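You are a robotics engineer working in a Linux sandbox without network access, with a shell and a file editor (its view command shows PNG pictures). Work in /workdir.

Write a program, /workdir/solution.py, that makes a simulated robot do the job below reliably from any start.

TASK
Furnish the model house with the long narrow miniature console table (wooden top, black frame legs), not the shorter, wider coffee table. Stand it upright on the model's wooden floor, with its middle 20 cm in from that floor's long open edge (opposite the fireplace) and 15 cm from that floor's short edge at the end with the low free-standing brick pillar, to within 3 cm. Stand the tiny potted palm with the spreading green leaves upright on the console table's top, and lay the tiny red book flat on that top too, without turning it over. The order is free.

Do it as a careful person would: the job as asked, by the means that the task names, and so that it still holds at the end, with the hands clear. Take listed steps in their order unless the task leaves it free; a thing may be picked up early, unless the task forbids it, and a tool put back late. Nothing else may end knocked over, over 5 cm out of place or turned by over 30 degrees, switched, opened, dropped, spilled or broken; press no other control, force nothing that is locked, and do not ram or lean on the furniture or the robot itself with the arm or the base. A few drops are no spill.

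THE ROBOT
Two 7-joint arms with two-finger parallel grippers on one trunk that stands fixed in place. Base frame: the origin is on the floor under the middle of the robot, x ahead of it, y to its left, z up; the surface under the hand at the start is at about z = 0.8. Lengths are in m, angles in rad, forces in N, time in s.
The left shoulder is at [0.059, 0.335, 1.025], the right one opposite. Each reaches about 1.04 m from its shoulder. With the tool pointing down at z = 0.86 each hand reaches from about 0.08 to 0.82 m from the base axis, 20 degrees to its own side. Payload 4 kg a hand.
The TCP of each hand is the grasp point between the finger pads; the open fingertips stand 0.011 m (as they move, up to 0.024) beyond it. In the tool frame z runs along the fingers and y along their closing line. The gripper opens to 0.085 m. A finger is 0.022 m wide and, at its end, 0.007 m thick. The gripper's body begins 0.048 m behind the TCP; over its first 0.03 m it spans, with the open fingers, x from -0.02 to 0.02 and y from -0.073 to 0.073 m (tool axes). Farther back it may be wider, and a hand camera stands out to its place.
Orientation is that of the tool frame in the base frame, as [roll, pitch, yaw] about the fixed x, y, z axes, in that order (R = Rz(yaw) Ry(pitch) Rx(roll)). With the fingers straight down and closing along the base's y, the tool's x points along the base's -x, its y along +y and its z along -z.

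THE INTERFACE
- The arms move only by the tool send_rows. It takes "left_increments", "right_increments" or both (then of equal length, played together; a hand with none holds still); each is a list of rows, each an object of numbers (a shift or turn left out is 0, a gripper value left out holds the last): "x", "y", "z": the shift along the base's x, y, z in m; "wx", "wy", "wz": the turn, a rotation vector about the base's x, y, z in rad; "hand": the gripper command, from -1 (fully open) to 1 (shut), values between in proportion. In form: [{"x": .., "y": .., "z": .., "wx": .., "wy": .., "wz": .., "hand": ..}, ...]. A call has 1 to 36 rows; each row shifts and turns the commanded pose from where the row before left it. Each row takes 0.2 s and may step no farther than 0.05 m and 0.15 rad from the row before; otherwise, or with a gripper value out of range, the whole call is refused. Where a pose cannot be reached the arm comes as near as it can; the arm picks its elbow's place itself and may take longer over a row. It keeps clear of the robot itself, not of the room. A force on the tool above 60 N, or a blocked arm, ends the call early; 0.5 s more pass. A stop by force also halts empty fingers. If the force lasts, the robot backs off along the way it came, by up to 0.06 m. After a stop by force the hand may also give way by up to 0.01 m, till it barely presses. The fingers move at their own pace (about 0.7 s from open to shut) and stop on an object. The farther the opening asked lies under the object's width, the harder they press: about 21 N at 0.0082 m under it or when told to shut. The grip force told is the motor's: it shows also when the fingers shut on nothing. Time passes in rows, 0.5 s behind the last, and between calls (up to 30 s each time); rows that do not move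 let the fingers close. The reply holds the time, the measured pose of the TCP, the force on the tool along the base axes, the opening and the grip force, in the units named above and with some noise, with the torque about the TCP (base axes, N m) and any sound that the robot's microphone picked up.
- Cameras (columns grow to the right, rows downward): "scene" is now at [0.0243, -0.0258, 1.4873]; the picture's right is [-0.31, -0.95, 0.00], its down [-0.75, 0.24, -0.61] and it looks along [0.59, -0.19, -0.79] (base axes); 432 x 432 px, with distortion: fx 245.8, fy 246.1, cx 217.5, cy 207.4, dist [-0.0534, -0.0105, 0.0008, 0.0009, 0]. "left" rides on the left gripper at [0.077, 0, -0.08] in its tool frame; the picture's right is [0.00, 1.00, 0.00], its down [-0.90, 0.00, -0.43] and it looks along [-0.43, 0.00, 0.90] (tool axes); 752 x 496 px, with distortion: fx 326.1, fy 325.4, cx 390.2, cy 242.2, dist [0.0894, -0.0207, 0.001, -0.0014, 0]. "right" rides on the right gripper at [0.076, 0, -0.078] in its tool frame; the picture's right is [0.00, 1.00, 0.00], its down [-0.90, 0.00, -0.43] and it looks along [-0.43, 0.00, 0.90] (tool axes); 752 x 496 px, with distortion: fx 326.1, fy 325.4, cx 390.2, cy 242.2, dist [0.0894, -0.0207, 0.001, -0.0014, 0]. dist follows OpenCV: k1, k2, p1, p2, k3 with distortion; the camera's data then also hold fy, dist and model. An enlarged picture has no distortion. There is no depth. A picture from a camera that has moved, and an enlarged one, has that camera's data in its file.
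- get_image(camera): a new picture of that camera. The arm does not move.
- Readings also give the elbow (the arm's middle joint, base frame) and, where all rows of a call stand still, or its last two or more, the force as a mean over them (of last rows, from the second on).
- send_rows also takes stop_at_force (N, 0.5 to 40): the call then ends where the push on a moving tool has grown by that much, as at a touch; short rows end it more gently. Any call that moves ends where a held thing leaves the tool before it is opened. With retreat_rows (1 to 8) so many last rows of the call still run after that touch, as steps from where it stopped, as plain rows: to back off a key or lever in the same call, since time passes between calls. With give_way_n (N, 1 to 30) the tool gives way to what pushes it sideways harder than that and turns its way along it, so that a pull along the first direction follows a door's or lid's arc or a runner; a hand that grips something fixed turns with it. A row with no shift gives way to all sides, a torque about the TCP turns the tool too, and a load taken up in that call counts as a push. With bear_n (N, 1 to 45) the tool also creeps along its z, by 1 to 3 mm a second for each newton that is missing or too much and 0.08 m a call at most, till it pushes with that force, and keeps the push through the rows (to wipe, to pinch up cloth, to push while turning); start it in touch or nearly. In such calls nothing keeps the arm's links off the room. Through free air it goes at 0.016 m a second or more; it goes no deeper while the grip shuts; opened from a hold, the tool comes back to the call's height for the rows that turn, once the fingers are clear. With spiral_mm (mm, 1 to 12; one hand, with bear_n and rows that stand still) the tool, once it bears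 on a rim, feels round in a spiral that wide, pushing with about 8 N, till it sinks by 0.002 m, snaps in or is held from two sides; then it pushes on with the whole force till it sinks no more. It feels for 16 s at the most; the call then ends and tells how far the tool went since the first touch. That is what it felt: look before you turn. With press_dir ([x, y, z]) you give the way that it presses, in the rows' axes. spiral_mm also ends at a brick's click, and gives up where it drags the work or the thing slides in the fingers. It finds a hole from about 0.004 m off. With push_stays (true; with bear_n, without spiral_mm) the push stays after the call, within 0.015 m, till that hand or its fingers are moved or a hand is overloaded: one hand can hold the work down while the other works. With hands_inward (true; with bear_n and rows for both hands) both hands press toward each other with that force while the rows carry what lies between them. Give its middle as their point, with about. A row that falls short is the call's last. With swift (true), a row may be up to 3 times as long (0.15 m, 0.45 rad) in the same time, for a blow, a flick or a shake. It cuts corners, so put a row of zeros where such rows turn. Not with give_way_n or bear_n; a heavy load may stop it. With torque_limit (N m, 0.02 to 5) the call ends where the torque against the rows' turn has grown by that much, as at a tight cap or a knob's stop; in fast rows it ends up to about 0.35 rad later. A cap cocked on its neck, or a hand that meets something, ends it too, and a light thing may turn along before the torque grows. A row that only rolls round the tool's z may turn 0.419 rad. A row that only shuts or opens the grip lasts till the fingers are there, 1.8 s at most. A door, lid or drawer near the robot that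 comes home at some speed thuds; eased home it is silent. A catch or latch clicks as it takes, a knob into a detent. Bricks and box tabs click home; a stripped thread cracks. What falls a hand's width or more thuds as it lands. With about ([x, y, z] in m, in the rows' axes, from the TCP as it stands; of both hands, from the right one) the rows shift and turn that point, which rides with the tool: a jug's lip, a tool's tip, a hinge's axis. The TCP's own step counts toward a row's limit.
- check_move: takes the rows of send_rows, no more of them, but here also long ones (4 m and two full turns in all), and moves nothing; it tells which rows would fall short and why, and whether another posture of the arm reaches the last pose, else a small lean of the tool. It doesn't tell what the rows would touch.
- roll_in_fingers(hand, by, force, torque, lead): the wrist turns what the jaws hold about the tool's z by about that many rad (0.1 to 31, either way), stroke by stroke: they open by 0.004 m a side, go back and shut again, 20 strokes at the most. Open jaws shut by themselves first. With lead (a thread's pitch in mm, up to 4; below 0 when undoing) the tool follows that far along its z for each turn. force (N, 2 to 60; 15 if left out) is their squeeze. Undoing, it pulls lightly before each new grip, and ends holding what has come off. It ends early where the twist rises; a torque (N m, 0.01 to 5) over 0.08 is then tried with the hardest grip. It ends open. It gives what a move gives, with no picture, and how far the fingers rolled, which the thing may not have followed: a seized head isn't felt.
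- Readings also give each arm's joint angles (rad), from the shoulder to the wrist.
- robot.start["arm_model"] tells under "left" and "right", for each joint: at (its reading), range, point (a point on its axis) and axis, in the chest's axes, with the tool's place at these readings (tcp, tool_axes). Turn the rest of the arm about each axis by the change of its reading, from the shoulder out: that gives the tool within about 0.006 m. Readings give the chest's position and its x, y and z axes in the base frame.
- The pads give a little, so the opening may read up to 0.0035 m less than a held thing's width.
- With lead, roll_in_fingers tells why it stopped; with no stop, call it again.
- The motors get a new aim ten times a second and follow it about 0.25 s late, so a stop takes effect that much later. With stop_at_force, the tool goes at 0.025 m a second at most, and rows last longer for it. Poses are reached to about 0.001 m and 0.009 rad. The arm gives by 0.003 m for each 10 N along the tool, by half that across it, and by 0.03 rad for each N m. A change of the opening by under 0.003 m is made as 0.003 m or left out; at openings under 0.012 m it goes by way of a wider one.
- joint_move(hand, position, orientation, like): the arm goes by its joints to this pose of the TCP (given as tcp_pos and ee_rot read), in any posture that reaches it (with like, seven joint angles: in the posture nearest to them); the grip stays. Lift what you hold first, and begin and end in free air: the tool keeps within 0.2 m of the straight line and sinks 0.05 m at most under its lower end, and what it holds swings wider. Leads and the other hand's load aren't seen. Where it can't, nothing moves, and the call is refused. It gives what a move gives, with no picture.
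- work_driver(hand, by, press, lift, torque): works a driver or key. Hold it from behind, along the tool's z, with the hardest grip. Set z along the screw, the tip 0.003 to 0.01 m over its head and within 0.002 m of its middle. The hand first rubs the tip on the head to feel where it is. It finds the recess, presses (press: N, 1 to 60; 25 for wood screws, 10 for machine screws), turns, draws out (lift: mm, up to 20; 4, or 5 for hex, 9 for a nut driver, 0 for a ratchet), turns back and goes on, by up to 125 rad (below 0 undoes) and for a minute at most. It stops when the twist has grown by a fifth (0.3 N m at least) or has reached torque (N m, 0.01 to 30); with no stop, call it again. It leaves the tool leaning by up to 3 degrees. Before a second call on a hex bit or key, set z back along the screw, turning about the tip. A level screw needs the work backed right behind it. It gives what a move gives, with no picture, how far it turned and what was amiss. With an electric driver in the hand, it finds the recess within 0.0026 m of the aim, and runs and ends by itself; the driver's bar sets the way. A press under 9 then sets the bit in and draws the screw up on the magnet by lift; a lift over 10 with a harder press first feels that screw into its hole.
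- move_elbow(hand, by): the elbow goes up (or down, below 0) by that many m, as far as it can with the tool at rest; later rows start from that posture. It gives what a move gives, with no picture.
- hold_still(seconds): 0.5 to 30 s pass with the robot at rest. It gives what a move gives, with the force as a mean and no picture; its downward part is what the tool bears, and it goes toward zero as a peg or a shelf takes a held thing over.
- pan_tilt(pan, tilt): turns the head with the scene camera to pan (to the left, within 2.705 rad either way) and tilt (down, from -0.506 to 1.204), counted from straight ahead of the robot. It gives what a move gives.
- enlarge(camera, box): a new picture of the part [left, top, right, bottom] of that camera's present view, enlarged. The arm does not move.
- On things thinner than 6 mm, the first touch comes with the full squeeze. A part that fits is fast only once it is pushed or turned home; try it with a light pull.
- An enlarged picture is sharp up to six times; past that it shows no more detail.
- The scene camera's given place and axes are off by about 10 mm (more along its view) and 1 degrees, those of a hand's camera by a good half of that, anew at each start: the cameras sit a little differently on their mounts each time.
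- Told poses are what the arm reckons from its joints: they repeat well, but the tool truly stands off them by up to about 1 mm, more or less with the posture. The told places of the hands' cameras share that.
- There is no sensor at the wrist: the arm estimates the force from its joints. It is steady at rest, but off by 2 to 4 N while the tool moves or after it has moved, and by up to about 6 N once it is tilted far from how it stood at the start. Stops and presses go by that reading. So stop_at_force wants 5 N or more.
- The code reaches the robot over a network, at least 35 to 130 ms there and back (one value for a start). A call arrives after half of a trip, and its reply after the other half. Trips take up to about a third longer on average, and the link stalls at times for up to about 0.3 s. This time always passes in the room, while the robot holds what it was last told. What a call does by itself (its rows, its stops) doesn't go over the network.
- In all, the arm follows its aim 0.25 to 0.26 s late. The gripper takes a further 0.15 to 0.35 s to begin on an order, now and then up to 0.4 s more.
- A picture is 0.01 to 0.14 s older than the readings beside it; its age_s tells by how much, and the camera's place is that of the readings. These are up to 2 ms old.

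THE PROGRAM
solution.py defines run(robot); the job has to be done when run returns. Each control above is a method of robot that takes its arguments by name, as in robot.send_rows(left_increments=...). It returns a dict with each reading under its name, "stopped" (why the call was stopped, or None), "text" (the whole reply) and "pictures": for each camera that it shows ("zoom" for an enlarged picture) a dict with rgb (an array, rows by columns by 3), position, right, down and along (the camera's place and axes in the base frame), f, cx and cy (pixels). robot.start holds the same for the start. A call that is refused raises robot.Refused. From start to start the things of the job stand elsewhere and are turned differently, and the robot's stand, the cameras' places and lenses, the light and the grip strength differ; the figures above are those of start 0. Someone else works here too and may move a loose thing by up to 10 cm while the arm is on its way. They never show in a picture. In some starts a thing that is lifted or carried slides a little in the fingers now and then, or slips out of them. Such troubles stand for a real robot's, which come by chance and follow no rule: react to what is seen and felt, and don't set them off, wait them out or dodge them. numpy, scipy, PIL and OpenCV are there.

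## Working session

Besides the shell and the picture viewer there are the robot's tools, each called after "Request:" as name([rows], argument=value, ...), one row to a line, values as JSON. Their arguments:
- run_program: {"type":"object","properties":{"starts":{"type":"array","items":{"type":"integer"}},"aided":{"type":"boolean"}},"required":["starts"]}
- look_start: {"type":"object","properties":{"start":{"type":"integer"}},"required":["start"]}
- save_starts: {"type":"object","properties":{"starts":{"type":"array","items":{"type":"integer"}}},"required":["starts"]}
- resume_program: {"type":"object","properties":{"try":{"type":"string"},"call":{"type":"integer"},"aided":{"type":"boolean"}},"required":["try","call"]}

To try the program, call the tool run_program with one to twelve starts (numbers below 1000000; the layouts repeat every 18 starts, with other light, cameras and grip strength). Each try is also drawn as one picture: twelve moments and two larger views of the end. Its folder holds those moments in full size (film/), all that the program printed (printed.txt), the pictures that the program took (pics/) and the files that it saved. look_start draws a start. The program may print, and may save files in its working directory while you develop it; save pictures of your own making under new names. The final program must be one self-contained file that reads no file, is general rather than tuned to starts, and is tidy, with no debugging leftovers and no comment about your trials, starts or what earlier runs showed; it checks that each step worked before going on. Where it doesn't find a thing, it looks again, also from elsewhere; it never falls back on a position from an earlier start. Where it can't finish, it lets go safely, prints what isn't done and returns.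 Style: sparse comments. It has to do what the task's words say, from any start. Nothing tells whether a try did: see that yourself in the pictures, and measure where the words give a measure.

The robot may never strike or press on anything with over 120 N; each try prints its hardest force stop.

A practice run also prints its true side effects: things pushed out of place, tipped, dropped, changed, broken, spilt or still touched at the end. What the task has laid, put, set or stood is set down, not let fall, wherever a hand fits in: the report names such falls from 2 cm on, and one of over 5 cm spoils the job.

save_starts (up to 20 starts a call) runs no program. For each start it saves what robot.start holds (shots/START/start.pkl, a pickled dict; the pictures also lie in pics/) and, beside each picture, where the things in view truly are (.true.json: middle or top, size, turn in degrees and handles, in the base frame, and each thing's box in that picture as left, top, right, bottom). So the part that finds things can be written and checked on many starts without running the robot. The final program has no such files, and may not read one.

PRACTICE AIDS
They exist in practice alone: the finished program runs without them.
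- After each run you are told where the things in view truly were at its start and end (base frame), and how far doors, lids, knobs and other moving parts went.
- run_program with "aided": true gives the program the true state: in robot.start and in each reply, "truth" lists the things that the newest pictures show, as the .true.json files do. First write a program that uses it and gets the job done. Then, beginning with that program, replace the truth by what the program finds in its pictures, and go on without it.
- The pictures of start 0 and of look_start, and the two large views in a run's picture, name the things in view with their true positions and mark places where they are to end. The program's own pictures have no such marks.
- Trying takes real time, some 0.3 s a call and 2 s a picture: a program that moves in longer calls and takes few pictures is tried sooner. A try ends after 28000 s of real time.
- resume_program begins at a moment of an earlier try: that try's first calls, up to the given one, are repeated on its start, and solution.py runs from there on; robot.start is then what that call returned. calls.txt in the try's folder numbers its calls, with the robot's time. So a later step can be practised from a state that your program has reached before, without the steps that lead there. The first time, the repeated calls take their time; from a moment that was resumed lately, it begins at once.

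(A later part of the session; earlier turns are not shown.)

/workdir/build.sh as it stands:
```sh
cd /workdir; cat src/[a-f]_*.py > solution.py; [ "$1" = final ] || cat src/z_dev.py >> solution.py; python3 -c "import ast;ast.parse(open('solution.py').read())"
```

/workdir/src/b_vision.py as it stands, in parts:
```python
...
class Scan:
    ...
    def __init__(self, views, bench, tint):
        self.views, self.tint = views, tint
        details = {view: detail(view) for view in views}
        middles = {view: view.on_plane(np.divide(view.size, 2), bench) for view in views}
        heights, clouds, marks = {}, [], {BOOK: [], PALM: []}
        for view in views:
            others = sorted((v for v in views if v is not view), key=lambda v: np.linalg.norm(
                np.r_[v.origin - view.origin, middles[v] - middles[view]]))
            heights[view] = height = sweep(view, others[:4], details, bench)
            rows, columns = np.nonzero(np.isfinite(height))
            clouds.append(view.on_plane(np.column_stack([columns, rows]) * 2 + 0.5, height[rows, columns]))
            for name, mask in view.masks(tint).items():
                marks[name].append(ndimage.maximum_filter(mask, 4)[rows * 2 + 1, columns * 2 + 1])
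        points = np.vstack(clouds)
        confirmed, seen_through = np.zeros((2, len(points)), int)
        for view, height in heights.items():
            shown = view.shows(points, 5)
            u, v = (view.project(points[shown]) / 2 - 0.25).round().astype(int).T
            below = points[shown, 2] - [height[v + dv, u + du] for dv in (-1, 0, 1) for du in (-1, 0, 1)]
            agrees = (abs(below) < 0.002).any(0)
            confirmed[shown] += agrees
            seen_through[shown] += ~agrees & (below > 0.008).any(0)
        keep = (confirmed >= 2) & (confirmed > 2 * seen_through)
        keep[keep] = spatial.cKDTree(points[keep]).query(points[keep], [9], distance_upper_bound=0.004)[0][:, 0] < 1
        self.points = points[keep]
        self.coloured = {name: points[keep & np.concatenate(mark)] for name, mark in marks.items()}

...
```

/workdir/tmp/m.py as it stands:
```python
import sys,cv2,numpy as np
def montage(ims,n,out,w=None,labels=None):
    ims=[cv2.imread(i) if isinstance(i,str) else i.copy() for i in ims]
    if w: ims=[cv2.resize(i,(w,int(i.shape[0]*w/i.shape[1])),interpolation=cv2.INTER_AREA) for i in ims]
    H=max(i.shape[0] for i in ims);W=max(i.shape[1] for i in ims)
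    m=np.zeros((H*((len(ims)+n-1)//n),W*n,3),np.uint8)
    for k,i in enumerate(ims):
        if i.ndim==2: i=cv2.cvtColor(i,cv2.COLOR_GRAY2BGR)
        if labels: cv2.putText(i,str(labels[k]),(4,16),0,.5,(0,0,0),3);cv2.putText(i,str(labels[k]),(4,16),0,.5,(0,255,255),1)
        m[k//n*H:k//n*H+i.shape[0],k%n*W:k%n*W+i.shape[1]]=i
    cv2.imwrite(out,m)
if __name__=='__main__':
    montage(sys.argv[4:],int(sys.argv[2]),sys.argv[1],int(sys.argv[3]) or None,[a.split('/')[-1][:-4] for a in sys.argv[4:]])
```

```bash
cd /workdir && cat src/e_arm.py src/f_job.py src/z_dev.py
```

```text
class Arm:
    """The left arm with its gripper and camera."""

    def __init__(self, robot):
        self.robot, self.reading = robot, robot.start
        self.lens = robot.start["pictures"]["left"]
        self.mount, self.asked = np.zeros(6), FULL_OPENING

    @property
    def tcp(self):
        return np.array(self.reading["left_tcp_pos"])

    @property
    def axes(self):
        return Rotation.from_euler("xyz", self.reading["left_ee_rot"]).as_matrix()

    @property
    def angles(self):
        return tool_angles(self.axes, self.tcp)

    @property
    def width(self):
        return self.reading["left_width"]

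    def send(self, side, poses, **options):
        """Plays the poses, one a row, and lets the arm settle. Tells why it stopped early, if it did."""
        here = self.reading[side + "_tcp_pos"], Rotation.from_euler("xyz", self.reading[side + "_ee_rot"]).as_matrix()
        rows = [dict(zip(("x", "y", "z", "wx", "wy", "wz"),
                         np.r_[b[0] - a[0], Rotation.from_matrix(b[1] @ a[1].T).as_rotvec()].tolist()))
                for a, b in zip([here] + poses, poses + poses[-1:])]
        rows.append({"x": 0.0})
        for first in range(0, len(rows), 36):
            self.reading = self.robot.send_rows(**{side + "_increments": rows[first:first + 36]}, **options)
            if self.reading["stopped"]:
                return self.reading["stopped"]
        return None

    def play(self, waypoints, step, **options):
        poses, last = [], np.r_[self.tcp, self.angles]
        for position, angles in waypoints:
            goal = np.r_[position, angles]
            count = max(np.linalg.norm(goal[:3] - last[:3]) / step, np.abs(goal[3:] - last[3:]).sum() / 0.13, 1)
            poses += [(p[:3], tool_axes(p[3:])) for p in np.linspace(last, goal, int(np.ceil(count)) + 1)[1:]]
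            last = goal
        return self.send("left", poses, **options)

    def follow(self, waypoints, step=0.04, **options):
        stopped = self.play(waypoints, step, **options)
        if stopped or np.linalg.norm(self.tcp - waypoints[-1][0]) > 0.006:
            raise Setback(f"the hand did not get there: {stopped or 'out of reach'}")

    def touch_down(self, expected, beyond):
        """Creeps down to a little beyond the expected height; true if something held the hand up."""
        bottom = np.r_[self.tcp[:2], expected - beyond], self.angles
        for _ in range(4):
            before = self.tcp[2]
            if not self.play([bottom], 0.001, stop_at_force=5):
                return False
            if self.tcp[2] < expected + 0.0025 or self.tcp[2] > before - 0.001:
                break
        return True

    def holding(self):
        return self.reading["left_gripper_force"] > 6 and self.width > self.asked + 0.0008

    def set_opening(self, opening):
        command = float(np.clip(1 - 2 * opening / FULL_OPENING, -1, 1))
        self.reading = self.robot.send_rows(left_increments=[{"hand": command}])
        self.asked = opening

    def look(self, target=None, span=None, over_fingers=True):
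        """Enlarges a span around the target, or else all that the open fingers leave free."""
        f, cx, cy = (self.lens[k] for k in ("f", "cx", "cy"))
        rows, columns = self.lens["rgb"].shape[:2]
        lowest = cy + 0.18 * f if over_fingers else rows
        u, v, half = cx, 0, lowest / 2 * columns / rows
        if target is not None:
            x, y, z = (target - self.tcp) @ self.axes - CAMERA
            depth = 0.903 * z - 0.43 * x
            u, v = cx + f * y / depth, cy - f * (0.903 * x + 0.43 * z) / depth
            half = min(half, f * span / 2 / depth)
        tall = half * rows / columns
        u, v = np.clip(u, half, columns - half), np.clip(v, tall, lowest - tall)
        reply = self.robot.enlarge(camera="left", box=[round(k) for k in (u - half, v - tall, u + half, v + tall)])
        return View(reply["pictures"]["zoom"], self.mount)

    def get_ready(self):
        """Folds the right arm up out of the way and gives the left one a posture with room in every joint."""
        shoulder = SHOULDER * [1, -1, 1]
        position = np.array(self.reading["right_tcp_pos"])
        bearing = np.arctan2(*(position - shoulder)[1::-1])
        start = Rotation.from_euler("xyz", self.reading["right_ee_rot"]).as_matrix()
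        poses, last = [], np.r_[position, bearing, 0]

        def axes(turn, pitch):
            return Rotation.from_euler("ZY", [turn, -pitch]).as_matrix() @ yawed(-bearing) @ start

        for turn, pitch, wrist in ((bearing, 0.9, [0.3, 0, 0.5]), (-0.3, 1.2, [0.18, 0, 0.55])):
            goal = np.r_[shoulder + yawed(turn) @ wrist + WRIST_TO_TCP * axes(turn, pitch)[:, 2], turn, pitch]
            poses += [(p[:3], axes(*p[3:])) for p in np.linspace(last, goal, 19)[1:]]
            last = goal
        self.send("right", poses)
        self.reading = self.robot.joint_move(
            hand="left", position=[0.5, 0.15, 1.08], like=[0.3, 0.45, 0, 1.45, 0, 1.25, 0],
            orientation=Rotation.from_matrix(tool_axes([0, 0.25, 0])).as_euler("xyz").tolist())


class Job:
    def __init__(self, robot):
        self.arm = Arm(robot)
        self.bench, self.tint, self.floor = BENCH_GUESS, None, None
        self.cloud = np.empty((0, 3))
        self.last_seen = {}
        self.table = self.load = None
        self.undone = [TABLE, BOOK, PALM]

    def ground_at(self, points):
        return np.where((self.floor.inset(points) > 0).all(-1), self.floor.corner[2], self.bench)

    def column(self, tcp, angles):
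        """Waypoints straight up to the travel height, drawn in toward the shoulder where reach runs out."""
        waypoints, axes = [], tool_axes(angles)
        for z in np.arange(self.bench + TRAVEL_HEIGHT, tcp[2] + 0.01, -0.035)[::-1]:
            tcp = np.r_[tcp[:2], z]
            while spare_reach(tcp, axes) < 0.002:
                tcp = tcp - 0.002 * yawed(azimuth(tcp))[:, 0]
            waypoints.append((tcp, angles))
        return waypoints

    def rise(self):
        waypoints = self.column(self.arm.tcp, self.arm.angles)
        if waypoints:
            self.arm.follow(waypoints)
        if self.arm.width < FULL_OPENING - 0.005:
            self.arm.set_opening(FULL_OPENING)

    def views_from(self, stations, target=None, span=None):
        self.rise()
        views = []
        for x, y, heading, tilt in stations:
            angles = np.array([heading, tilt, 0])
            self.arm.follow([(np.array([x, y, self.bench + CAMERA_HEIGHT]) - tool_axes(angles) @ CAMERA, angles)])
            views.append(self.arm.look(target, span))
        return views

    def take_in(self, scan):
        """Puts a scan into the map and names the things of the job that it shows."""
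        high = scan.points[:, 2] > self.bench + 0.03
        fresh = np.vstack([scan.points[~high]] + clusters(scan.points[high], 0.008))
        old = self.cloud
        confirmed = spatial.cKDTree(fresh).query(old, distance_upper_bound=0.012)[0] < 1
        self.cloud = np.vstack([old[~scan.covers(old) | (confirmed & (old[:, 2] > self.bench + 0.075))], fresh])
        things = find_table(scan, (self.bench, self.floor.corner[2])), find_book(scan), find_palm(scan, self.bench)
        things = {thing.name: thing for thing in things if thing}
        self.last_seen.update({name: thing.foot for name, thing in things.items()})
        return things

    def survey(self):
        """Looks over the bench and the house; the first time, this also calibrates the camera."""
        views = self.views_from(SURVEY)
        if self.floor:
            return self.take_in(Scan(views, self.bench, self.tint))
        self.arm.mount, features = calibrate(views)
        self.tint = np.median([view.chroma()[::8, ::8] for view in views[:6]], (0, 1, 2))
        self.bench = np.percentile(features[:, 2], 15)
        scan = Scan(views, self.bench, self.tint)
        levels = scan.points[abs(scan.points[:, 2] - self.bench) < 0.005, 2]
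        self.bench = max(np.arange(levels.min(), levels.max(), 0.0002), key=lambda z: (abs(levels - z) < 0.0008).sum())
        self.floor = find_floor(scan, self.bench)
        if not self.floor:
            raise Setback("the floor's corner by the low pillar was not seen")
        return self.take_in(scan)

    def scan(self, point, span=0.32, twist=0.0):
        distance, bearing = np.linalg.norm((point - SHOULDER)[:2]), azimuth(point)
        tilt = 0.2 + 1.8 * max(distance - 0.69, 0)
        heading = bearing + (1.4 if distance < 0.47 or point[1] > 0.28 else 0)
        offsets = np.array([[-0.04, -0.045, 0], [0.04, -0.045, 0], [0.04, 0.045, 0], [-0.04, 0.045, 0]]) @ yawed(twist).T
        places = point + (offsets - [CAMERA_HEIGHT * np.tan(tilt - 0.17), 0, 0]) @ yawed(heading).T
        views = self.views_from([(x, y, heading, tilt) for x, y, _ in places], point + 0.015 * UP, span)
        return self.take_in(Scan(views, self.bench, self.tint))

    def searches(self, name):
        """Ever wider looks for a thing, yielding what each one shows."""
        middle = self.last_seen.get(name, np.array([0.55, 0.1, self.bench]))
        yield self.scan(middle, 0.5, 0.6)
        yield self.survey()
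        places = [np.array([x, y, self.bench]) for x in (0.38, 0.55, 0.72) for y in np.arange(-0.25, 0.36, 0.2)]
        for place in sorted(places, key=lambda p: np.linalg.norm(p - middle)):
            from_long, from_short = self.floor.inset(place)
            clear_of_walls = from_short < 0 or (from_long < 0.24 and from_short < 0.22)
            if clear_of_walls and np.linalg.norm((place - SHOULDER)[:2]) < 0.85:
                yield self.scan(place, 0.5)

    def locate(self, name):
        """A fresh, centred look at the thing and at what stands round it."""
        searches = self.searches(name)
        for _ in range(4):
            point = self.last_seen.get(name)
            thing = None if point is None else self.scan(point).get(name)
            if thing and np.linalg.norm((thing.foot - point)[:2]) < 0.03:
                return thing
            if not thing and not any(name in things for things in searches):
                break
        raise Setback(f"the {name} was not found")

    def squeeze(self, width):
        """Shuts the fingers just enough for a firm hold."""
        arm = self.arm
        for opening in (width - 0.0035, width - 0.007) if width > 0.015 else (width - 0.004,):
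            arm.set_opening(opening)
            if arm.width > opening + 0.0018 and arm.holding():
                break
        return arm.holding()

    def pick(self, thing):
        arm, name = self.arm, thing.name
        others = self.cloud[~thing.contains(self.cloud, {TABLE: 0.008, BOOK: 0.003, PALM: 0.004}[name])]
        grasp = plan_grasp(thing, others)
        hover = grasp.tcp + (0.025 if name == BOOK else 0.04) * UP
        arm.set_opening(grasp.opening)
        way = self.column(grasp.tcp, grasp.angles)
        way = [waypoint for waypoint in way[::-1] if waypoint[0][2] > hover[2]]
        hover = hover if spare_reach(hover, tool_axes(grasp.angles)) > 0 else hover - 0.01 * UP
        arm.follow(way + [(hover, grasp.angles)], 0.03)
        ahead, left = yawed(grasp.angles[0]).T[:2]
        target = thing.foot + SIZE[name][2] * UP + 0.035 * ahead * (name == TABLE)
        view = arm.look(target, 0.16 if name == TABLE else 0.07, over_fingers=False)
        offset = offset_in_close_up(view, self.tint, thing, grasp.angles[0])
        if offset is None:
            raise Setback(f"the {name} is no longer where it was seen")
        tcp, foot = grasp.tcp + offset * left, thing.foot + offset * left
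        above = 0 if name == TABLE else 0.004
        arm.follow([(np.r_[tcp[:2], hover[2]], grasp.angles), (tcp + above * UP, grasp.angles)], 0.006, stop_at_force=8)
        if name != TABLE:
            rest = 0.002 if name == PALM else 0
            arm.touch_down(tcp[2] - rest, 0.003)
            foot[2] += arm.tcp[2] + rest - tcp[2]
            arm.follow([(np.r_[tcp[:2], arm.tcp[2] + max(rest, 0.0003)], grasp.angles)])
        self.load = Load(name, (foot - arm.tcp) @ arm.axes, arm.axes.T @ yawed(thing.yaw), grasp.opening)
        if not self.squeeze(grasp.width):
            raise Setback(f"the fingers missed the {name}")
        self.cloud = others

    def carry(self, foot, yaw):
        """Brings the load to just over its place."""
        arm, load = self.arm, self.load
        end = load.tool_pose(foot, yaw)
        for _ in range(4):
            way = plan_carry(load, (arm.tcp, arm.angles), end, self.cloud, self.ground_at)
            stopped = arm.play(way + [(end[0] + 0.008 * UP, end[1])], 0.018)
            self.last_seen[load.name] = np.r_[arm.tcp[:2], self.ground_at(arm.tcp)]
            if not arm.holding():
                raise Setback(f"the {load.name} slipped out")
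            if not stopped and np.linalg.norm(arm.tcp - end[0]) < 0.012:
                return end[0]
        raise Setback(f"the {load.name} could not be brought to its place")

    def set_down(self, options):
        tcp = self.carry(*plan_placing(self.load, options, self.cloud))
        if not self.arm.touch_down(tcp[2], 0.008):
            raise Setback(f"nothing bears the {self.load.name}")
        self.let_go()

    def let_go(self):
        arm, load, self.load = self.arm, self.load, None
        arm.set_opening(load.opening)
        arm.follow([(arm.tcp + 0.027 * UP, arm.angles)], 0.006)

    def places_for(self, name):
        """Where the thing may go, as foot, yaw and price."""
        if name == TABLE:
            goal = self.floor.spot(FROM_LONG_EDGE, FROM_SHORT_EDGE)
            return [(goal, self.floor.yaw + k * np.pi / 2, 4 * (k % 2)) for k in range(4)]
        along = yawed(self.table.yaw)[:, 0]
        along = along * np.sign(along @ (self.table.foot - SHOULDER))
        best = -0.034 if name == BOOK else 0.005
        # The palm's yaw is free, so the fingers get to close across the top.
        closing = self.load.frame[1]
        yaw = self.table.yaw + (np.arctan2(closing[0], closing[1]) if name == PALM else 0)
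        return [(self.table.foot + shift * along + SIZE[TABLE][2] * UP, yaw + k * np.pi / 2,
                 60 * abs(shift - best) + 2 * (k % 2)) for shift in np.arange(-0.045, 0.046, 0.005) for k in range(4)]

    def inspect(self):
        """Looks at the table's place and notes what is left to do."""
        goal = self.floor.spot(FROM_LONG_EDGE, FROM_SHORT_EDGE)
        things = self.scan(goal, 0.3)
        self.table = table = things.get(TABLE)
        self.undone = []
        if not table or np.linalg.norm(table.foot - goal) > 0.018:
            self.undone.append(TABLE)
        for name in (BOOK, PALM):
            local = table.local(things[name].foot) - SIZE[TABLE][2] * UP if table and name in things else None
            if local is None or (abs(local) > [0.054, 0.008, 0.003]).any():
                self.undone.append(name)

    def recover(self):
        """Sets down whatever is still held, on the nearest free ground, and draws the hand up."""
        arm = self.arm
        if self.load and arm.holding():
            foot = arm.tcp + arm.axes @ self.load.foot
            yaw = np.arctan2(*(arm.axes @ self.load.frame)[1::-1, 0])
            spots = [foot + [x, y, 0] for x, y in itertools.product(np.arange(-0.08, 0.09, 0.02), repeat=2)]
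            self.set_down([(np.r_[s[:2], self.ground_at(s)], yaw, 50 * np.linalg.norm(s - foot)) for s in spots])
        elif self.load:
            self.let_go()
        self.rise()

    def work(self):
        self.arm.get_ready()
        for _ in range(16):
            try:
                self.recover()
                if not self.floor:
                    self.survey()
                self.inspect()
                if not self.undone:
                    return
                name = self.undone[0]
                self.pick(self.locate(name))
                self.set_down(self.places_for(name))
            except Setback as setback:
                print(setback)


def run(robot):
    job = Job(robot)
    job.work()
    print("Not done: " + ", ".join(job.undone) if job.undone else "Done.")


# ---- development harness ----
import pickle, time, traceback
_run = run
def run(robot):
    out = open('dev.txt', 'w'); truth = {}; keep = []; n = [0]
    KEY = {TABLE: 'miniature console table', PALM: 'miniature potted palm', BOOK: 'miniature book'}
    def log(*a):
        print('#%d' % n[0], *[np.round(x, 4).tolist() if isinstance(x, np.ndarray) else x for x in a], file=out, flush=True)
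    def note(x):
        for t in x.get('truth') or []:
            if t['name'] == 'miniature book' and any(abs(t['centre'][0] - a - dx) < .003 and abs(t['centre'][1] - b - dy) < .003 for a, b in ((.664, .137), (.67, .164)) for dx in (0, -.05) for dy in (0, .05, .1)): continue
            truth[t['name']] = t
    def tr(name):
        t = truth.get(KEY[name]); return t and (t['centre'], t['yaw'], t['tilt'])
    class W:
        start = robot.start; Refused = robot.Refused
        def __getattr__(s, k):
            def f(**kw):
                x = getattr(robot, k)(**kw); n[0] += 1; note(x)
                if x.get('stopped'): log('   stop:', x['stopped'][:75], x.get('left_tcp_pos'), x.get('left_width'), x.get('left_gripper_force'))
                return x
            return f
    note(robot.start)
    def hook(cls, name, after):
        old = getattr(cls, name) if cls else globals()[name]
        def new(*a, **k):
            t = time.time()
            try: r = old(*a, **k)
            except Setback as e:
                if name in ('pick', 'set_down', 'locate', 'inspect', 'survey'): log('SETBACK in', name, e)
                raise
            after(r, *a); return r
        setattr(cls, name, new) if cls else globals().__setitem__(name, new)
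    def took(r, job, scan):
        log('scan', len(scan.views), DEBUG.pop('table', ''), *[(k[-5:], t.foot.round(4).tolist(), round(np.degrees(t.yaw)), tr(k) or '') for k, t in r.items()])
        pickle.dump((scan, dict(truth), job.bench, job.floor, job.arm.mount), open('scan%03d.pkl' % n[0], 'wb'))
    hook(Job, 'take_in', took)
    hook(Job, 'survey', lambda r, j: log('survey', round(j.bench, 4), j.floor.spot(.2, .15), DEBUG['floor'][:2], j.arm.mount * 1e3))
    hook(Job, 'inspect', lambda r, j: log('undone', j.undone))
    hook(None, 'plan_grasp', lambda g, t, c: log('grasp', t.name, g.tcp, g.angles, round(g.width, 4), round(g.opening, 4), DEBUG['grasp']))
    hook(None, 'offset_in_close_up', lambda r, *a: log('offset', r, DEBUG.pop('offset', '')))
    def held(tag):
        def f(r, j, *a):
            name = j.load.name; v = j.arm.look(j.arm.tcp + j.arm.axes[:, 2] * .014, .12 if name == TABLE else .05, False) if 'truth' in robot.start else None
            log(tag, name, j.arm.tcp, j.arm.angles, j.arm.width, j.arm.reading['left_gripper_force'], tr(name))
            keep.append((tag, name, v, j.arm.tcp, j.arm.axes, tr(name))); pickle.dump(keep, open('held.pkl', 'wb'))
        return f
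    hook(Job, 'pick', held('picked')); hook(Job, 'carry', held('carried'))
    def way(r, load, *a):
        p = np.array([w[0] + tool_axes(w[1]) @ load.foot for w in r]); log('way', len(p), 'len %.2f' % np.linalg.norm(np.diff(p, axis=0), axis=1).sum(), 'z', ((p[::3, 2] - .8) * 1e3).round().astype(int))
        pickle.dump((load, a[0], a[1], a[2], p), open('way%03d.pkl' % n[0], 'wb'))
    hook(None, 'plan_carry', way)
    hook(None, 'plan_placing', lambda r, *a: log('place', r[0], round(r[1], 2)))
    hook(Arm, 'touch_down', lambda r, arm, e, b: log('touch', r, 'off %.1f' % ((arm.tcp[2] - e) * 1e3)))
    try: _run(W())
    except Exception: log(traceback.format_exc()); raise
```

```bash
cd /workdir && cat tmp/t.py tmp/mk.py && ls data runs tmp
```

```text
import sys,pickle,glob,time
sys.path.insert(0,'/workdir/tmp')
from m import montage
import scipy.sparse.csgraph
for f in sorted(glob.glob('/workdir/src/[a-f]_*.py')): exec(compile(open(f).read(),f,'exec'))
def load(n):
    log,T=pickle.load(open(sorted(glob.glob(f'/workdir/runs/*_start{n}/log.pkl'))[-1],'rb'))
    G={}
    for t,p,_ in log: G.setdefault(t,[]).append(View(p,np.zeros(6)))
    return G,T
def draw(P,bench=.8,x=(.25,.85),y=(-.3,.5),s=1000,top=.1):
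    im=np.zeros((int((x[1]-x[0])*s),int((y[1]-y[0])*s),3),np.uint8)
    P=P[np.argsort(P[:,2])]
    r=((x[1]-P[:,0])*s).astype(int);c=((y[1]-P[:,1])*s).astype(int);k=(r>=0)&(c>=0)&(r<im.shape[0]-1)&(c<im.shape[1]-1)
    v=np.sqrt(np.clip((P[k,2]-bench)/top,0,1))
    col=cv2.applyColorMap((v*255).astype(np.uint8)[:,None],cv2.COLORMAP_JET)[:,0]
    col[P[k,2]<bench+.0025]=(70,70,70)
    im[r[k],c[k]]=col
    return im
from t import *
cv2.setNumThreads(1)
for n in map(int,sys.argv[1:]):
    G,T=load(n); m,P=calibrate(G['global'])
    for k in G:
        for v in G[k]: v.remount(m)
    bench=np.percentile(P[:,2],15)+.0007; tint=np.median([v.chroma()[::8,::8] for v in G['global'][:6]],(0,1,2))
    S={k:Scan(G[k],bench,tint) for k in G}
    pickle.dump((S,T,bench,m),open(f'/workdir/data/s{n}.pkl','wb'))
data:
18.pkl
19.pkl
20.pkl
21.pkl
22.pkl
23.pkl
25.pkl
27.pkl
30.pkl
32.pkl
34.pkl
35.pkl
s36.pkl
s37.pkl
s39.pkl
s40.pkl
s41.pkl
s42.pkl
s43.pkl
s44.pkl
s45.pkl
s46.pkl
s48.pkl
s50.pkl
s52.pkl
s53.pkl
s54.pkl

runs:
002_start0
003_start2
004_start2
005_start20
006_start18
006_start19
006_start21
006_start22
006_start23
006_start25
006_start27
006_start30
006_start31
006_start32
006_start34
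006_start35
007_start2
007_start20
007_start38
007_start56
008_start36
008_start37
008_start39
008_start40
008_start41
008_start42
008_start43
008_start44
008_start45
009_start20
010_start46
010_start48
010_start50
010_start52
010_start53
010_start54

tmp:
M.pkl
a.py
b.py
base.py
base2.py
c.py
d.py
e.py
hand_0.png
hand_1.png
hand_2.png
l_a.png
l_b.png
m.py
mk.py
mounts.pkl
scene_a.png
scene_b.png
t.py
v.png
v2.png
vis.py
```

```bash
cd /workdir && sed -i 's/(confirmed > 2 \* seen_through)/(confirmed > seen_through)/' src/b_vision.py && sh build.sh && wc -l solution.py
```

```text
1005 solution.py
```

Request:
run_program(starts=[100,101], aided=true)

```text
start 100: the program crashed; ended at 52 s after 41 calls; force stops 0; side effects: none; picture: runs/011_start100/film.png
truly, at the start (base frame, m): miniature console table middle [0.581, 0.063, 0.818], turned 92.0 degrees; model right room floor top [0.485, -0.1, 0.812], turned 90.0 degrees; miniature potted palm middle [0.641, 0.248, 0.811], turned 46.0 degrees; miniature console top top [0.581, 0.063, 0.837], turned 92.0 degrees; miniature book middle [0.588, 0.253, 0.802], turned -72.0 degrees; grey paint pot lid middle [0.555, 0.55, 0.853], turned 90.0 degrees; curing box door middle [0.44, 0.596, 0.952], turned to 0.0 degrees (shut 0.0, open 115.0); resin footstool print middle [0.465, 0.436, 0.815], turned -180.0 degrees; plywood floor panel middle [0.585, 0.44, 0.804], turned 91.0 degrees; resin armchair print middle [0.465, 0.361, 0.822], turned -180.0 degrees; miniature box tree middle [0.353, -0.263, 0.928], turned 90.0 degrees; steel drip tray middle [0.465, 0.396, 0.806], turned 90.0 degrees; grey paint pot middle [0.555, 0.55, 0.828], turned 90.0 degrees; soft dusting brush middle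 [0.575, 0.296, 0.805], turned 179.0 degrees; dark wash pot lid middle [0.564, 0.616, 0.853], turned 90.0 degrees; white brick panel middle [0.705, 0.41, 0.805], turned 92.0 degrees
truly, at the end (base frame, m): miniature console table middle [0.581, 0.063, 0.818], turned 92.0 degrees; miniature potted palm middle [0.641, 0.248, 0.811], turned 46.0 degrees; miniature console top top [0.581, 0.063, 0.837], turned 92.0 degrees; miniature book middle [0.588, 0.253, 0.802], turned -72.0 degrees; keep box lid middle [0.294, 0.25, 0.858], turned to -0.0 degrees (shut 0.0, open 105.0); wooden keep box middle [0.29, 0.25, 0.827], turned 90.0 degrees; floor veneer strip middle [0.43, 0.225, 0.801], turned -180.0 degrees; floor veneer strip middle [0.43, 0.257, 0.801], turned -178.0 degrees; miniature armchair middle [0.47, 0.145, 0.818], turned 170.0 degrees; resin armchair print middle [0.465, 0.361, 0.822], turned -180.0 degrees; miniature floor lamp middle [0.545, 0.2, 0.841], turned 90.0 degrees; sanding block middle [0.29, 0.385, 0.815], turned -180.0 degrees; miniature rug middle [0.326, 0.088, 0.801], its own corners [[0.396, 0.033, 0.801], [0.397, 0.132, 0.801], [0.258, 0.14, 0.801], [0.257, 0.042, 0.801]], 100% lying open; soft dusting brush middle [0.575, 0.296, 0.805], turned 179.0 degrees; miniature lamp switch middle [0.558, 0.198, 0.803], slid to 0.0 (shut 0.0, open 0.004); miniature armchair middle [0.475, 0.065, 0.818], turned -175.0 degrees
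truly, parts that move: curing box door turns from 0 (shut) to 115 (open) degrees: 0 at the start, 0 to 0 on the way, 0 at the end; keep box lid turns from 0 (shut) to 105 (open) degrees: -0 at the start, -0 to -0 on the way, -0 at the end; miniature lamp switch slides from 0 (shut) to 4 (open) mm: 0 at the start, 0 to 0 on the way, 0 at the end
Traceback (most recent call last):
  File "solution.py", line 1004, in run
    try: _run(W())
         ~~~~^^^^^
  File "solution.py", line 946, in run
    job.work()
    ~~~~~~~~^^
  File "solution.py", line 933, in work
    self.survey()
    ~~~~~~~~~~~^^
  File "solution.py", line 977, in new
    try: r = old(*a, **k)
             ~~~^^^^^^^^^
  File "solution.py", line 790, in survey
    return self.take_in(scan)
           ~~~~~~~~~~~~^^^^^^
  File "solution.py", line 981, in new
    after(r, *a); return r
    ~~~~~^^^^^^^
  File "solution.py", line 985, in took
    pickle.dump((scan, dict(truth), job.bench, job.floor, job.arm.mount), open('scan%03d.pkl' % n[0], 'wb'))
    ~~~~~~~~~~~^^^^^^^^^^^^^^^^^^^^^^^^^^^^^^^^^^^^^^^^^^^^^^^^^^^^^^^^^^^^^^^^^^^^^^^^^^^^^^^^^^^^^^^^^^^^^
_pickle.PicklingError: Can't pickle <class '<run_path>.Scan'>: import of module '<run_path>' failed

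start 101: the program crashed; ended at 56 s after 41 calls; force stops 0; side effects: none; picture: runs/011_start101/film.png
truly, at the start (base frame, m): miniature console table middle [0.529, 0.032, 0.818], turned 92.0 degrees; model right room floor top [0.435, -0.1, 0.812], turned 90.0 degrees; miniature potted palm middle [0.617, 0.135, 0.811], turned -120.0 degrees; miniature console top top [0.529, 0.032, 0.837], turned 92.0 degrees; miniature book middle [0.449, 0.225, 0.802], turned 119.0 degrees; miniature box tree middle [0.303, -0.263, 0.928], turned 90.0 degrees; miniature floor lamp middle [0.495, 0.2, 0.841], turned 90.0 degrees; miniature grey sofa middle [0.457, -0.255, 0.832], turned 94.0 degrees; resin armchair print middle [0.415, 0.361, 0.822], turned -180.0 degrees; soft dusting brush middle [0.525, 0.296, 0.805], turned 179.0 degrees; miniature log middle [0.313, -0.27, 0.844], turned 90.0 degrees; miniature log middle [0.312, -0.278, 0.847], turned 90.0 degrees; floor veneer strip middle [0.38, 0.257, 0.801], turned -178.0 degrees; model house middle [0.45, -0.36, 1.006], turned 90.0 degrees; floor veneer strip middle [0.38, 0.225, 0.801], turned -180.0 degrees; miniature log middle [0.311, -0.285, 0.844], turned 90.0 degrees
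truly, at the end (base frame, m): miniature console table middle [0.529, 0.032, 0.818], turned 92.0 degrees; model right room floor top [0.435, -0.1, 0.812], turned 90.0 degrees; miniature potted palm middle [0.617, 0.135, 0.811], turned -120.0 degrees; miniature console top top [0.529, 0.032, 0.837], turned 92.0 degrees; miniature book middle [0.449, 0.225, 0.802], turned 119.0 degrees; keep box lid middle [0.244, 0.25, 0.858], turned to -0.0 degrees (shut 0.0, open 105.0); miniature floor lamp middle [0.495, 0.2, 0.841], turned 90.0 degrees; floor veneer strip middle [0.38, 0.225, 0.801], turned -180.0 degrees; floor veneer strip middle [0.38, 0.257, 0.801], turned -178.0 degrees; miniature armchair middle [0.42, 0.145, 0.818], turned 170.0 degrees; resin armchair print middle [0.415, 0.361, 0.822], turned -180.0 degrees; wooden keep box middle [0.24, 0.25, 0.827], turned 90.0 degrees; soft dusting brush middle [0.525, 0.296, 0.805], turned 179.0 degrees; miniature armchair middle [0.425, 0.065, 0.818], turned -175.0 degrees; steel drip tray middle [0.415, 0.396, 0.806], turned 90.0 degrees; miniature coffee table middle [0.54, 0.115, 0.81], turned 87.0 degrees
truly, parts that move: keep box lid turns from 0 (shut) to 105 (open) degrees: -0 at the start, -0 to -0 on the way, -0 at the end; miniature lamp switch slides from 0 (shut) to 4 (open) mm: 0 at the start, 0 to 0 on the way, 0 at the end
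Traceback (most recent call last):
  File "solution.py", line 1004, in run
    try: _run(W())
         ~~~~^^^^^
  File "solution.py", line 946, in run
    job.work()
    ~~~~~~~~^^
  File "solution.py", line 933, in work
    self.survey()
    ~~~~~~~~~~~^^
  File "solution.py", line 977, in new
    try: r = old(*a, **k)
             ~~~^^^^^^^^^
  File "solution.py", line 790, in survey
    return self.take_in(scan)
           ~~~~~~~~~~~~^^^^^^
  File "solution.py", line 981, in new
    after(r, *a); return r
    ~~~~~^^^^^^^
  File "solution.py", line 985, in took
    pickle.dump((scan, dict(truth), job.bench, job.floor, job.arm.mount), open('scan%03d.pkl' % n[0], 'wb'))
    ~~~~~~~~~~~^^^^^^^^^^^^^^^^^^^^^^^^^^^^^^^^^^^^^^^^^^^^^^^^^^^^^^^^^^^^^^^^^^^^^^^^^^^^^^^^^^^^^^^^^^^^^
_pickle.PicklingError: Can't pickle <class '<run_path>.Scan'>: import of module '<run_path>' failed
```

```bash
cd /workdir && python3 - <<'E'
p='src/z_dev.py'; s=open(p).read()
s=s.replace("_run = run\n","""_run = run
import sys, types
sys.modules['t'] = _m = types.ModuleType('t')
for _k, _c in list(globals().items()):
    if isinstance(_c, type) and _c.__module__ == __name__: _c.__module__ = 't'; setattr(_m, _k, _c)
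""")
open(p,'w').write(s)
E
sh build.sh; cat runs/011_start100/dev.txt | head -3
```

```text
#41 scan 19 [0.88] ('table', [0.5811, 0.0636, 0.8005], 2, ([0.581, 0.063, 0.818], 92.0, 0)) (' book', [0.588, 0.2533, 0.8001], 18, ([0.588, 0.253, 0.802], -72.0, 0)) (' palm', [0.641, 0.2478, 0.8006], 29, ([0.641, 0.248, 0.811], 46.0, 0))
#41 Traceback (most recent call last):
  File "solution.py", line 1004, in run
```

Request:
run_program(starts=[100,101], aided=true)

```text
start 100: the program ran to its end; ended at 2330 s after 1741 calls; force stops 0; side effects: console tipped; picture: runs/012_start100/film.png
truly, at the start (base frame, m): miniature console table middle [0.581, 0.063, 0.818], turned 92.0 degrees; model right room floor top [0.485, -0.1, 0.812], turned 90.0 degrees; miniature potted palm middle [0.641, 0.248, 0.811], turned 46.0 degrees; miniature console top top [0.581, 0.063, 0.837], turned 92.0 degrees; miniature book middle [0.588, 0.253, 0.802], turned -72.0 degrees; grey paint pot lid middle [0.555, 0.55, 0.853], turned 90.0 degrees; curing box door middle [0.44, 0.596, 0.952], turned to 0.0 degrees (shut 0.0, open 115.0); resin footstool print middle [0.465, 0.436, 0.815], turned -180.0 degrees; plywood floor panel middle [0.585, 0.44, 0.804], turned 91.0 degrees; resin armchair print middle [0.465, 0.361, 0.822], turned -180.0 degrees; miniature box tree middle [0.353, -0.263, 0.928], turned 90.0 degrees; steel drip tray middle [0.465, 0.396, 0.806], turned 90.0 degrees; grey paint pot middle [0.555, 0.55, 0.828], turned 90.0 degrees; soft dusting brush middle [0.575, 0.296, 0.805], turned 179.0 degrees; dark wash pot lid middle [0.564, 0.616, 0.853], turned 90.0 degrees; white brick panel middle [0.705, 0.41, 0.805], turned 92.0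 degrees
truly, at the end (base frame, m): miniature console table middle [0.542, -0.144, 0.824], turned -175.0 degrees; miniature potted palm middle [0.641, 0.248, 0.811], turned 46.0 degrees; miniature console top top [0.561, -0.143, 0.824], turned -175.0 degrees; miniature book middle [0.741, -0.149, 0.802], turned 63.0 degrees; miniature log middle [0.718, 0.271, 0.807], turned 90.0 degrees; log dish middle [0.715, 0.265, 0.807], turned 90.0 degrees; miniature log middle [0.709, 0.288, 0.807], turned 90.0 degrees; miniature book middle [0.67, 0.214, 0.802], turned 125.0 degrees; miniature cushion middle [0.74, 0.175, 0.804], turned 94.0 degrees; miniature book middle [0.664, 0.187, 0.802], turned 100.0 degrees; miniature fruit bowl middle [0.615, 0.205, 0.804], turned 90.0 degrees; miniature cushion middle [0.712, 0.134, 0.804], turned 125.0 degrees; miniature vase middle [0.615, 0.17, 0.808], turned 90.0 degrees; miniature floor lamp middle [0.545, 0.2, 0.841], turned 90.0 degrees; miniature coffee table middle [0.59, 0.115, 0.81], turned 87.0 degrees; miniature lamp switch middle [0.558, 0.198, 0.803], slid to 0.0 (shut 0.0, open 0.004)
truly, parts that move: curing box door turns from 0 (shut) to 115 (open) degrees: 0 at the start, 0 to 0 on the way, 0 at the end; keep box lid turns from 0 (shut) to 105 (open) degrees: -0 at the start, -0 to -0 on the way, -0 at the end; miniature lamp switch slides from 0 (shut) to 4 (open) mm: 0 at the start, 0 to 0 on the way, 0 at the end
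the red book slipped out
the red book is no longer where it was seen
the hand did not get there: out of reach
the hand did not get there: out of reach
the hand did not get there: out of reach
the hand did not get there: out of reach
the hand did not get there: out of reach
the hand did not get there: out of reach
the hand did not get there: out of reach
the hand did not get there: out of reach
the hand did not get there: out of reach
the hand did not get there: out of reach
the hand did not get there: out of reach
the hand did not get there: out of reach
the hand did not get there: out of reach
Not done: console table, red book, potted palm

start 101: the program ran to its end; ended at 813 s after 479 calls; force stops 0; side effects: book is still touched; picture: runs/012_start101/film.png
truly, at the start (base frame, m): miniature console table middle [0.529, 0.032, 0.818], turned 92.0 degrees; model right room floor top [0.435, -0.1, 0.812], turned 90.0 degrees; miniature potted palm middle [0.617, 0.135, 0.811], turned -120.0 degrees; miniature console top top [0.529, 0.032, 0.837], turned 92.0 degrees; miniature book middle [0.449, 0.225, 0.802], turned 119.0 degrees; miniature box tree middle [0.303, -0.263, 0.928], turned 90.0 degrees; miniature floor lamp middle [0.495, 0.2, 0.841], turned 90.0 degrees; miniature grey sofa middle [0.457, -0.255, 0.832], turned 94.0 degrees; resin armchair print middle [0.415, 0.361, 0.822], turned -180.0 degrees; soft dusting brush middle [0.525, 0.296, 0.805], turned 179.0 degrees; miniature log middle [0.313, -0.27, 0.844], turned 90.0 degrees; miniature log middle [0.312, -0.278, 0.847], turned 90.0 degrees; floor veneer strip middle [0.38, 0.257, 0.801], turned -178.0 degrees; model house middle [0.45, -0.36, 1.006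], turned 90.0 degrees; floor veneer strip middle [0.38, 0.225, 0.801], turned -180.0 degrees; miniature log middle [0.311, -0.285, 0.844], turned 90.0 degrees
truly, at the end (base frame, m): miniature console table middle [0.451, -0.148, 0.831], turned 90.0 degrees; model right room floor top [0.435, -0.1, 0.812], turned 90.0 degrees; miniature potted palm middle [0.617, 0.135, 0.811], turned -120.0 degrees; miniature console top top [0.451, -0.148, 0.849], turned 90.0 degrees; miniature book middle [0.451, 0.224, 0.802], turned 114.0 degrees; miniature floor lamp middle [0.495, 0.2, 0.841], turned 90.0 degrees; floor veneer strip middle [0.387, 0.225, 0.801], turned 179.0 degrees; floor veneer strip middle [0.38, 0.257, 0.801], turned -178.0 degrees; miniature armchair middle [0.42, 0.145, 0.818], turned 170.0 degrees; soft dusting brush middle [0.525, 0.296, 0.805], turned 179.0 degrees; miniature fruit bowl middle [0.565, 0.205, 0.804], turned 90.0 degrees; miniature vase middle [0.565, 0.17, 0.808], turned 90.0 degrees; miniature coffee table middle [0.54, 0.115, 0.81], turned 87.0 degrees; resin armchair print middle [0.415, 0.361, 0.822], turned -180.0 degrees; miniature armchair middle [0.425, 0.065, 0.818], turned -175.0 degrees; miniature book middle [0.614, 0.187, 0.802], turned 100.0 degrees
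truly, parts that move: keep box lid turns from 0 (shut) to 105 (open) degrees: -0 at the start, -0 to -0 on the way, -0 at the end; miniature lamp switch slides from 0 (shut) to 4 (open) mm: 0 at the start, 0 to 0 on the way, 0 at the end
the fingers missed the red book
the fingers missed the red book
the fingers missed the red book
the fingers missed the red book
the fingers missed the red book
the fingers missed the red book
the fingers missed the red book
the fingers missed the red book
the fingers missed the red book
the fingers missed the red book
the fingers missed the red book
the fingers missed the red book
the fingers missed the red book
the fingers missed the red book
the fingers missed the red book
Not done: red book, potted palm
```

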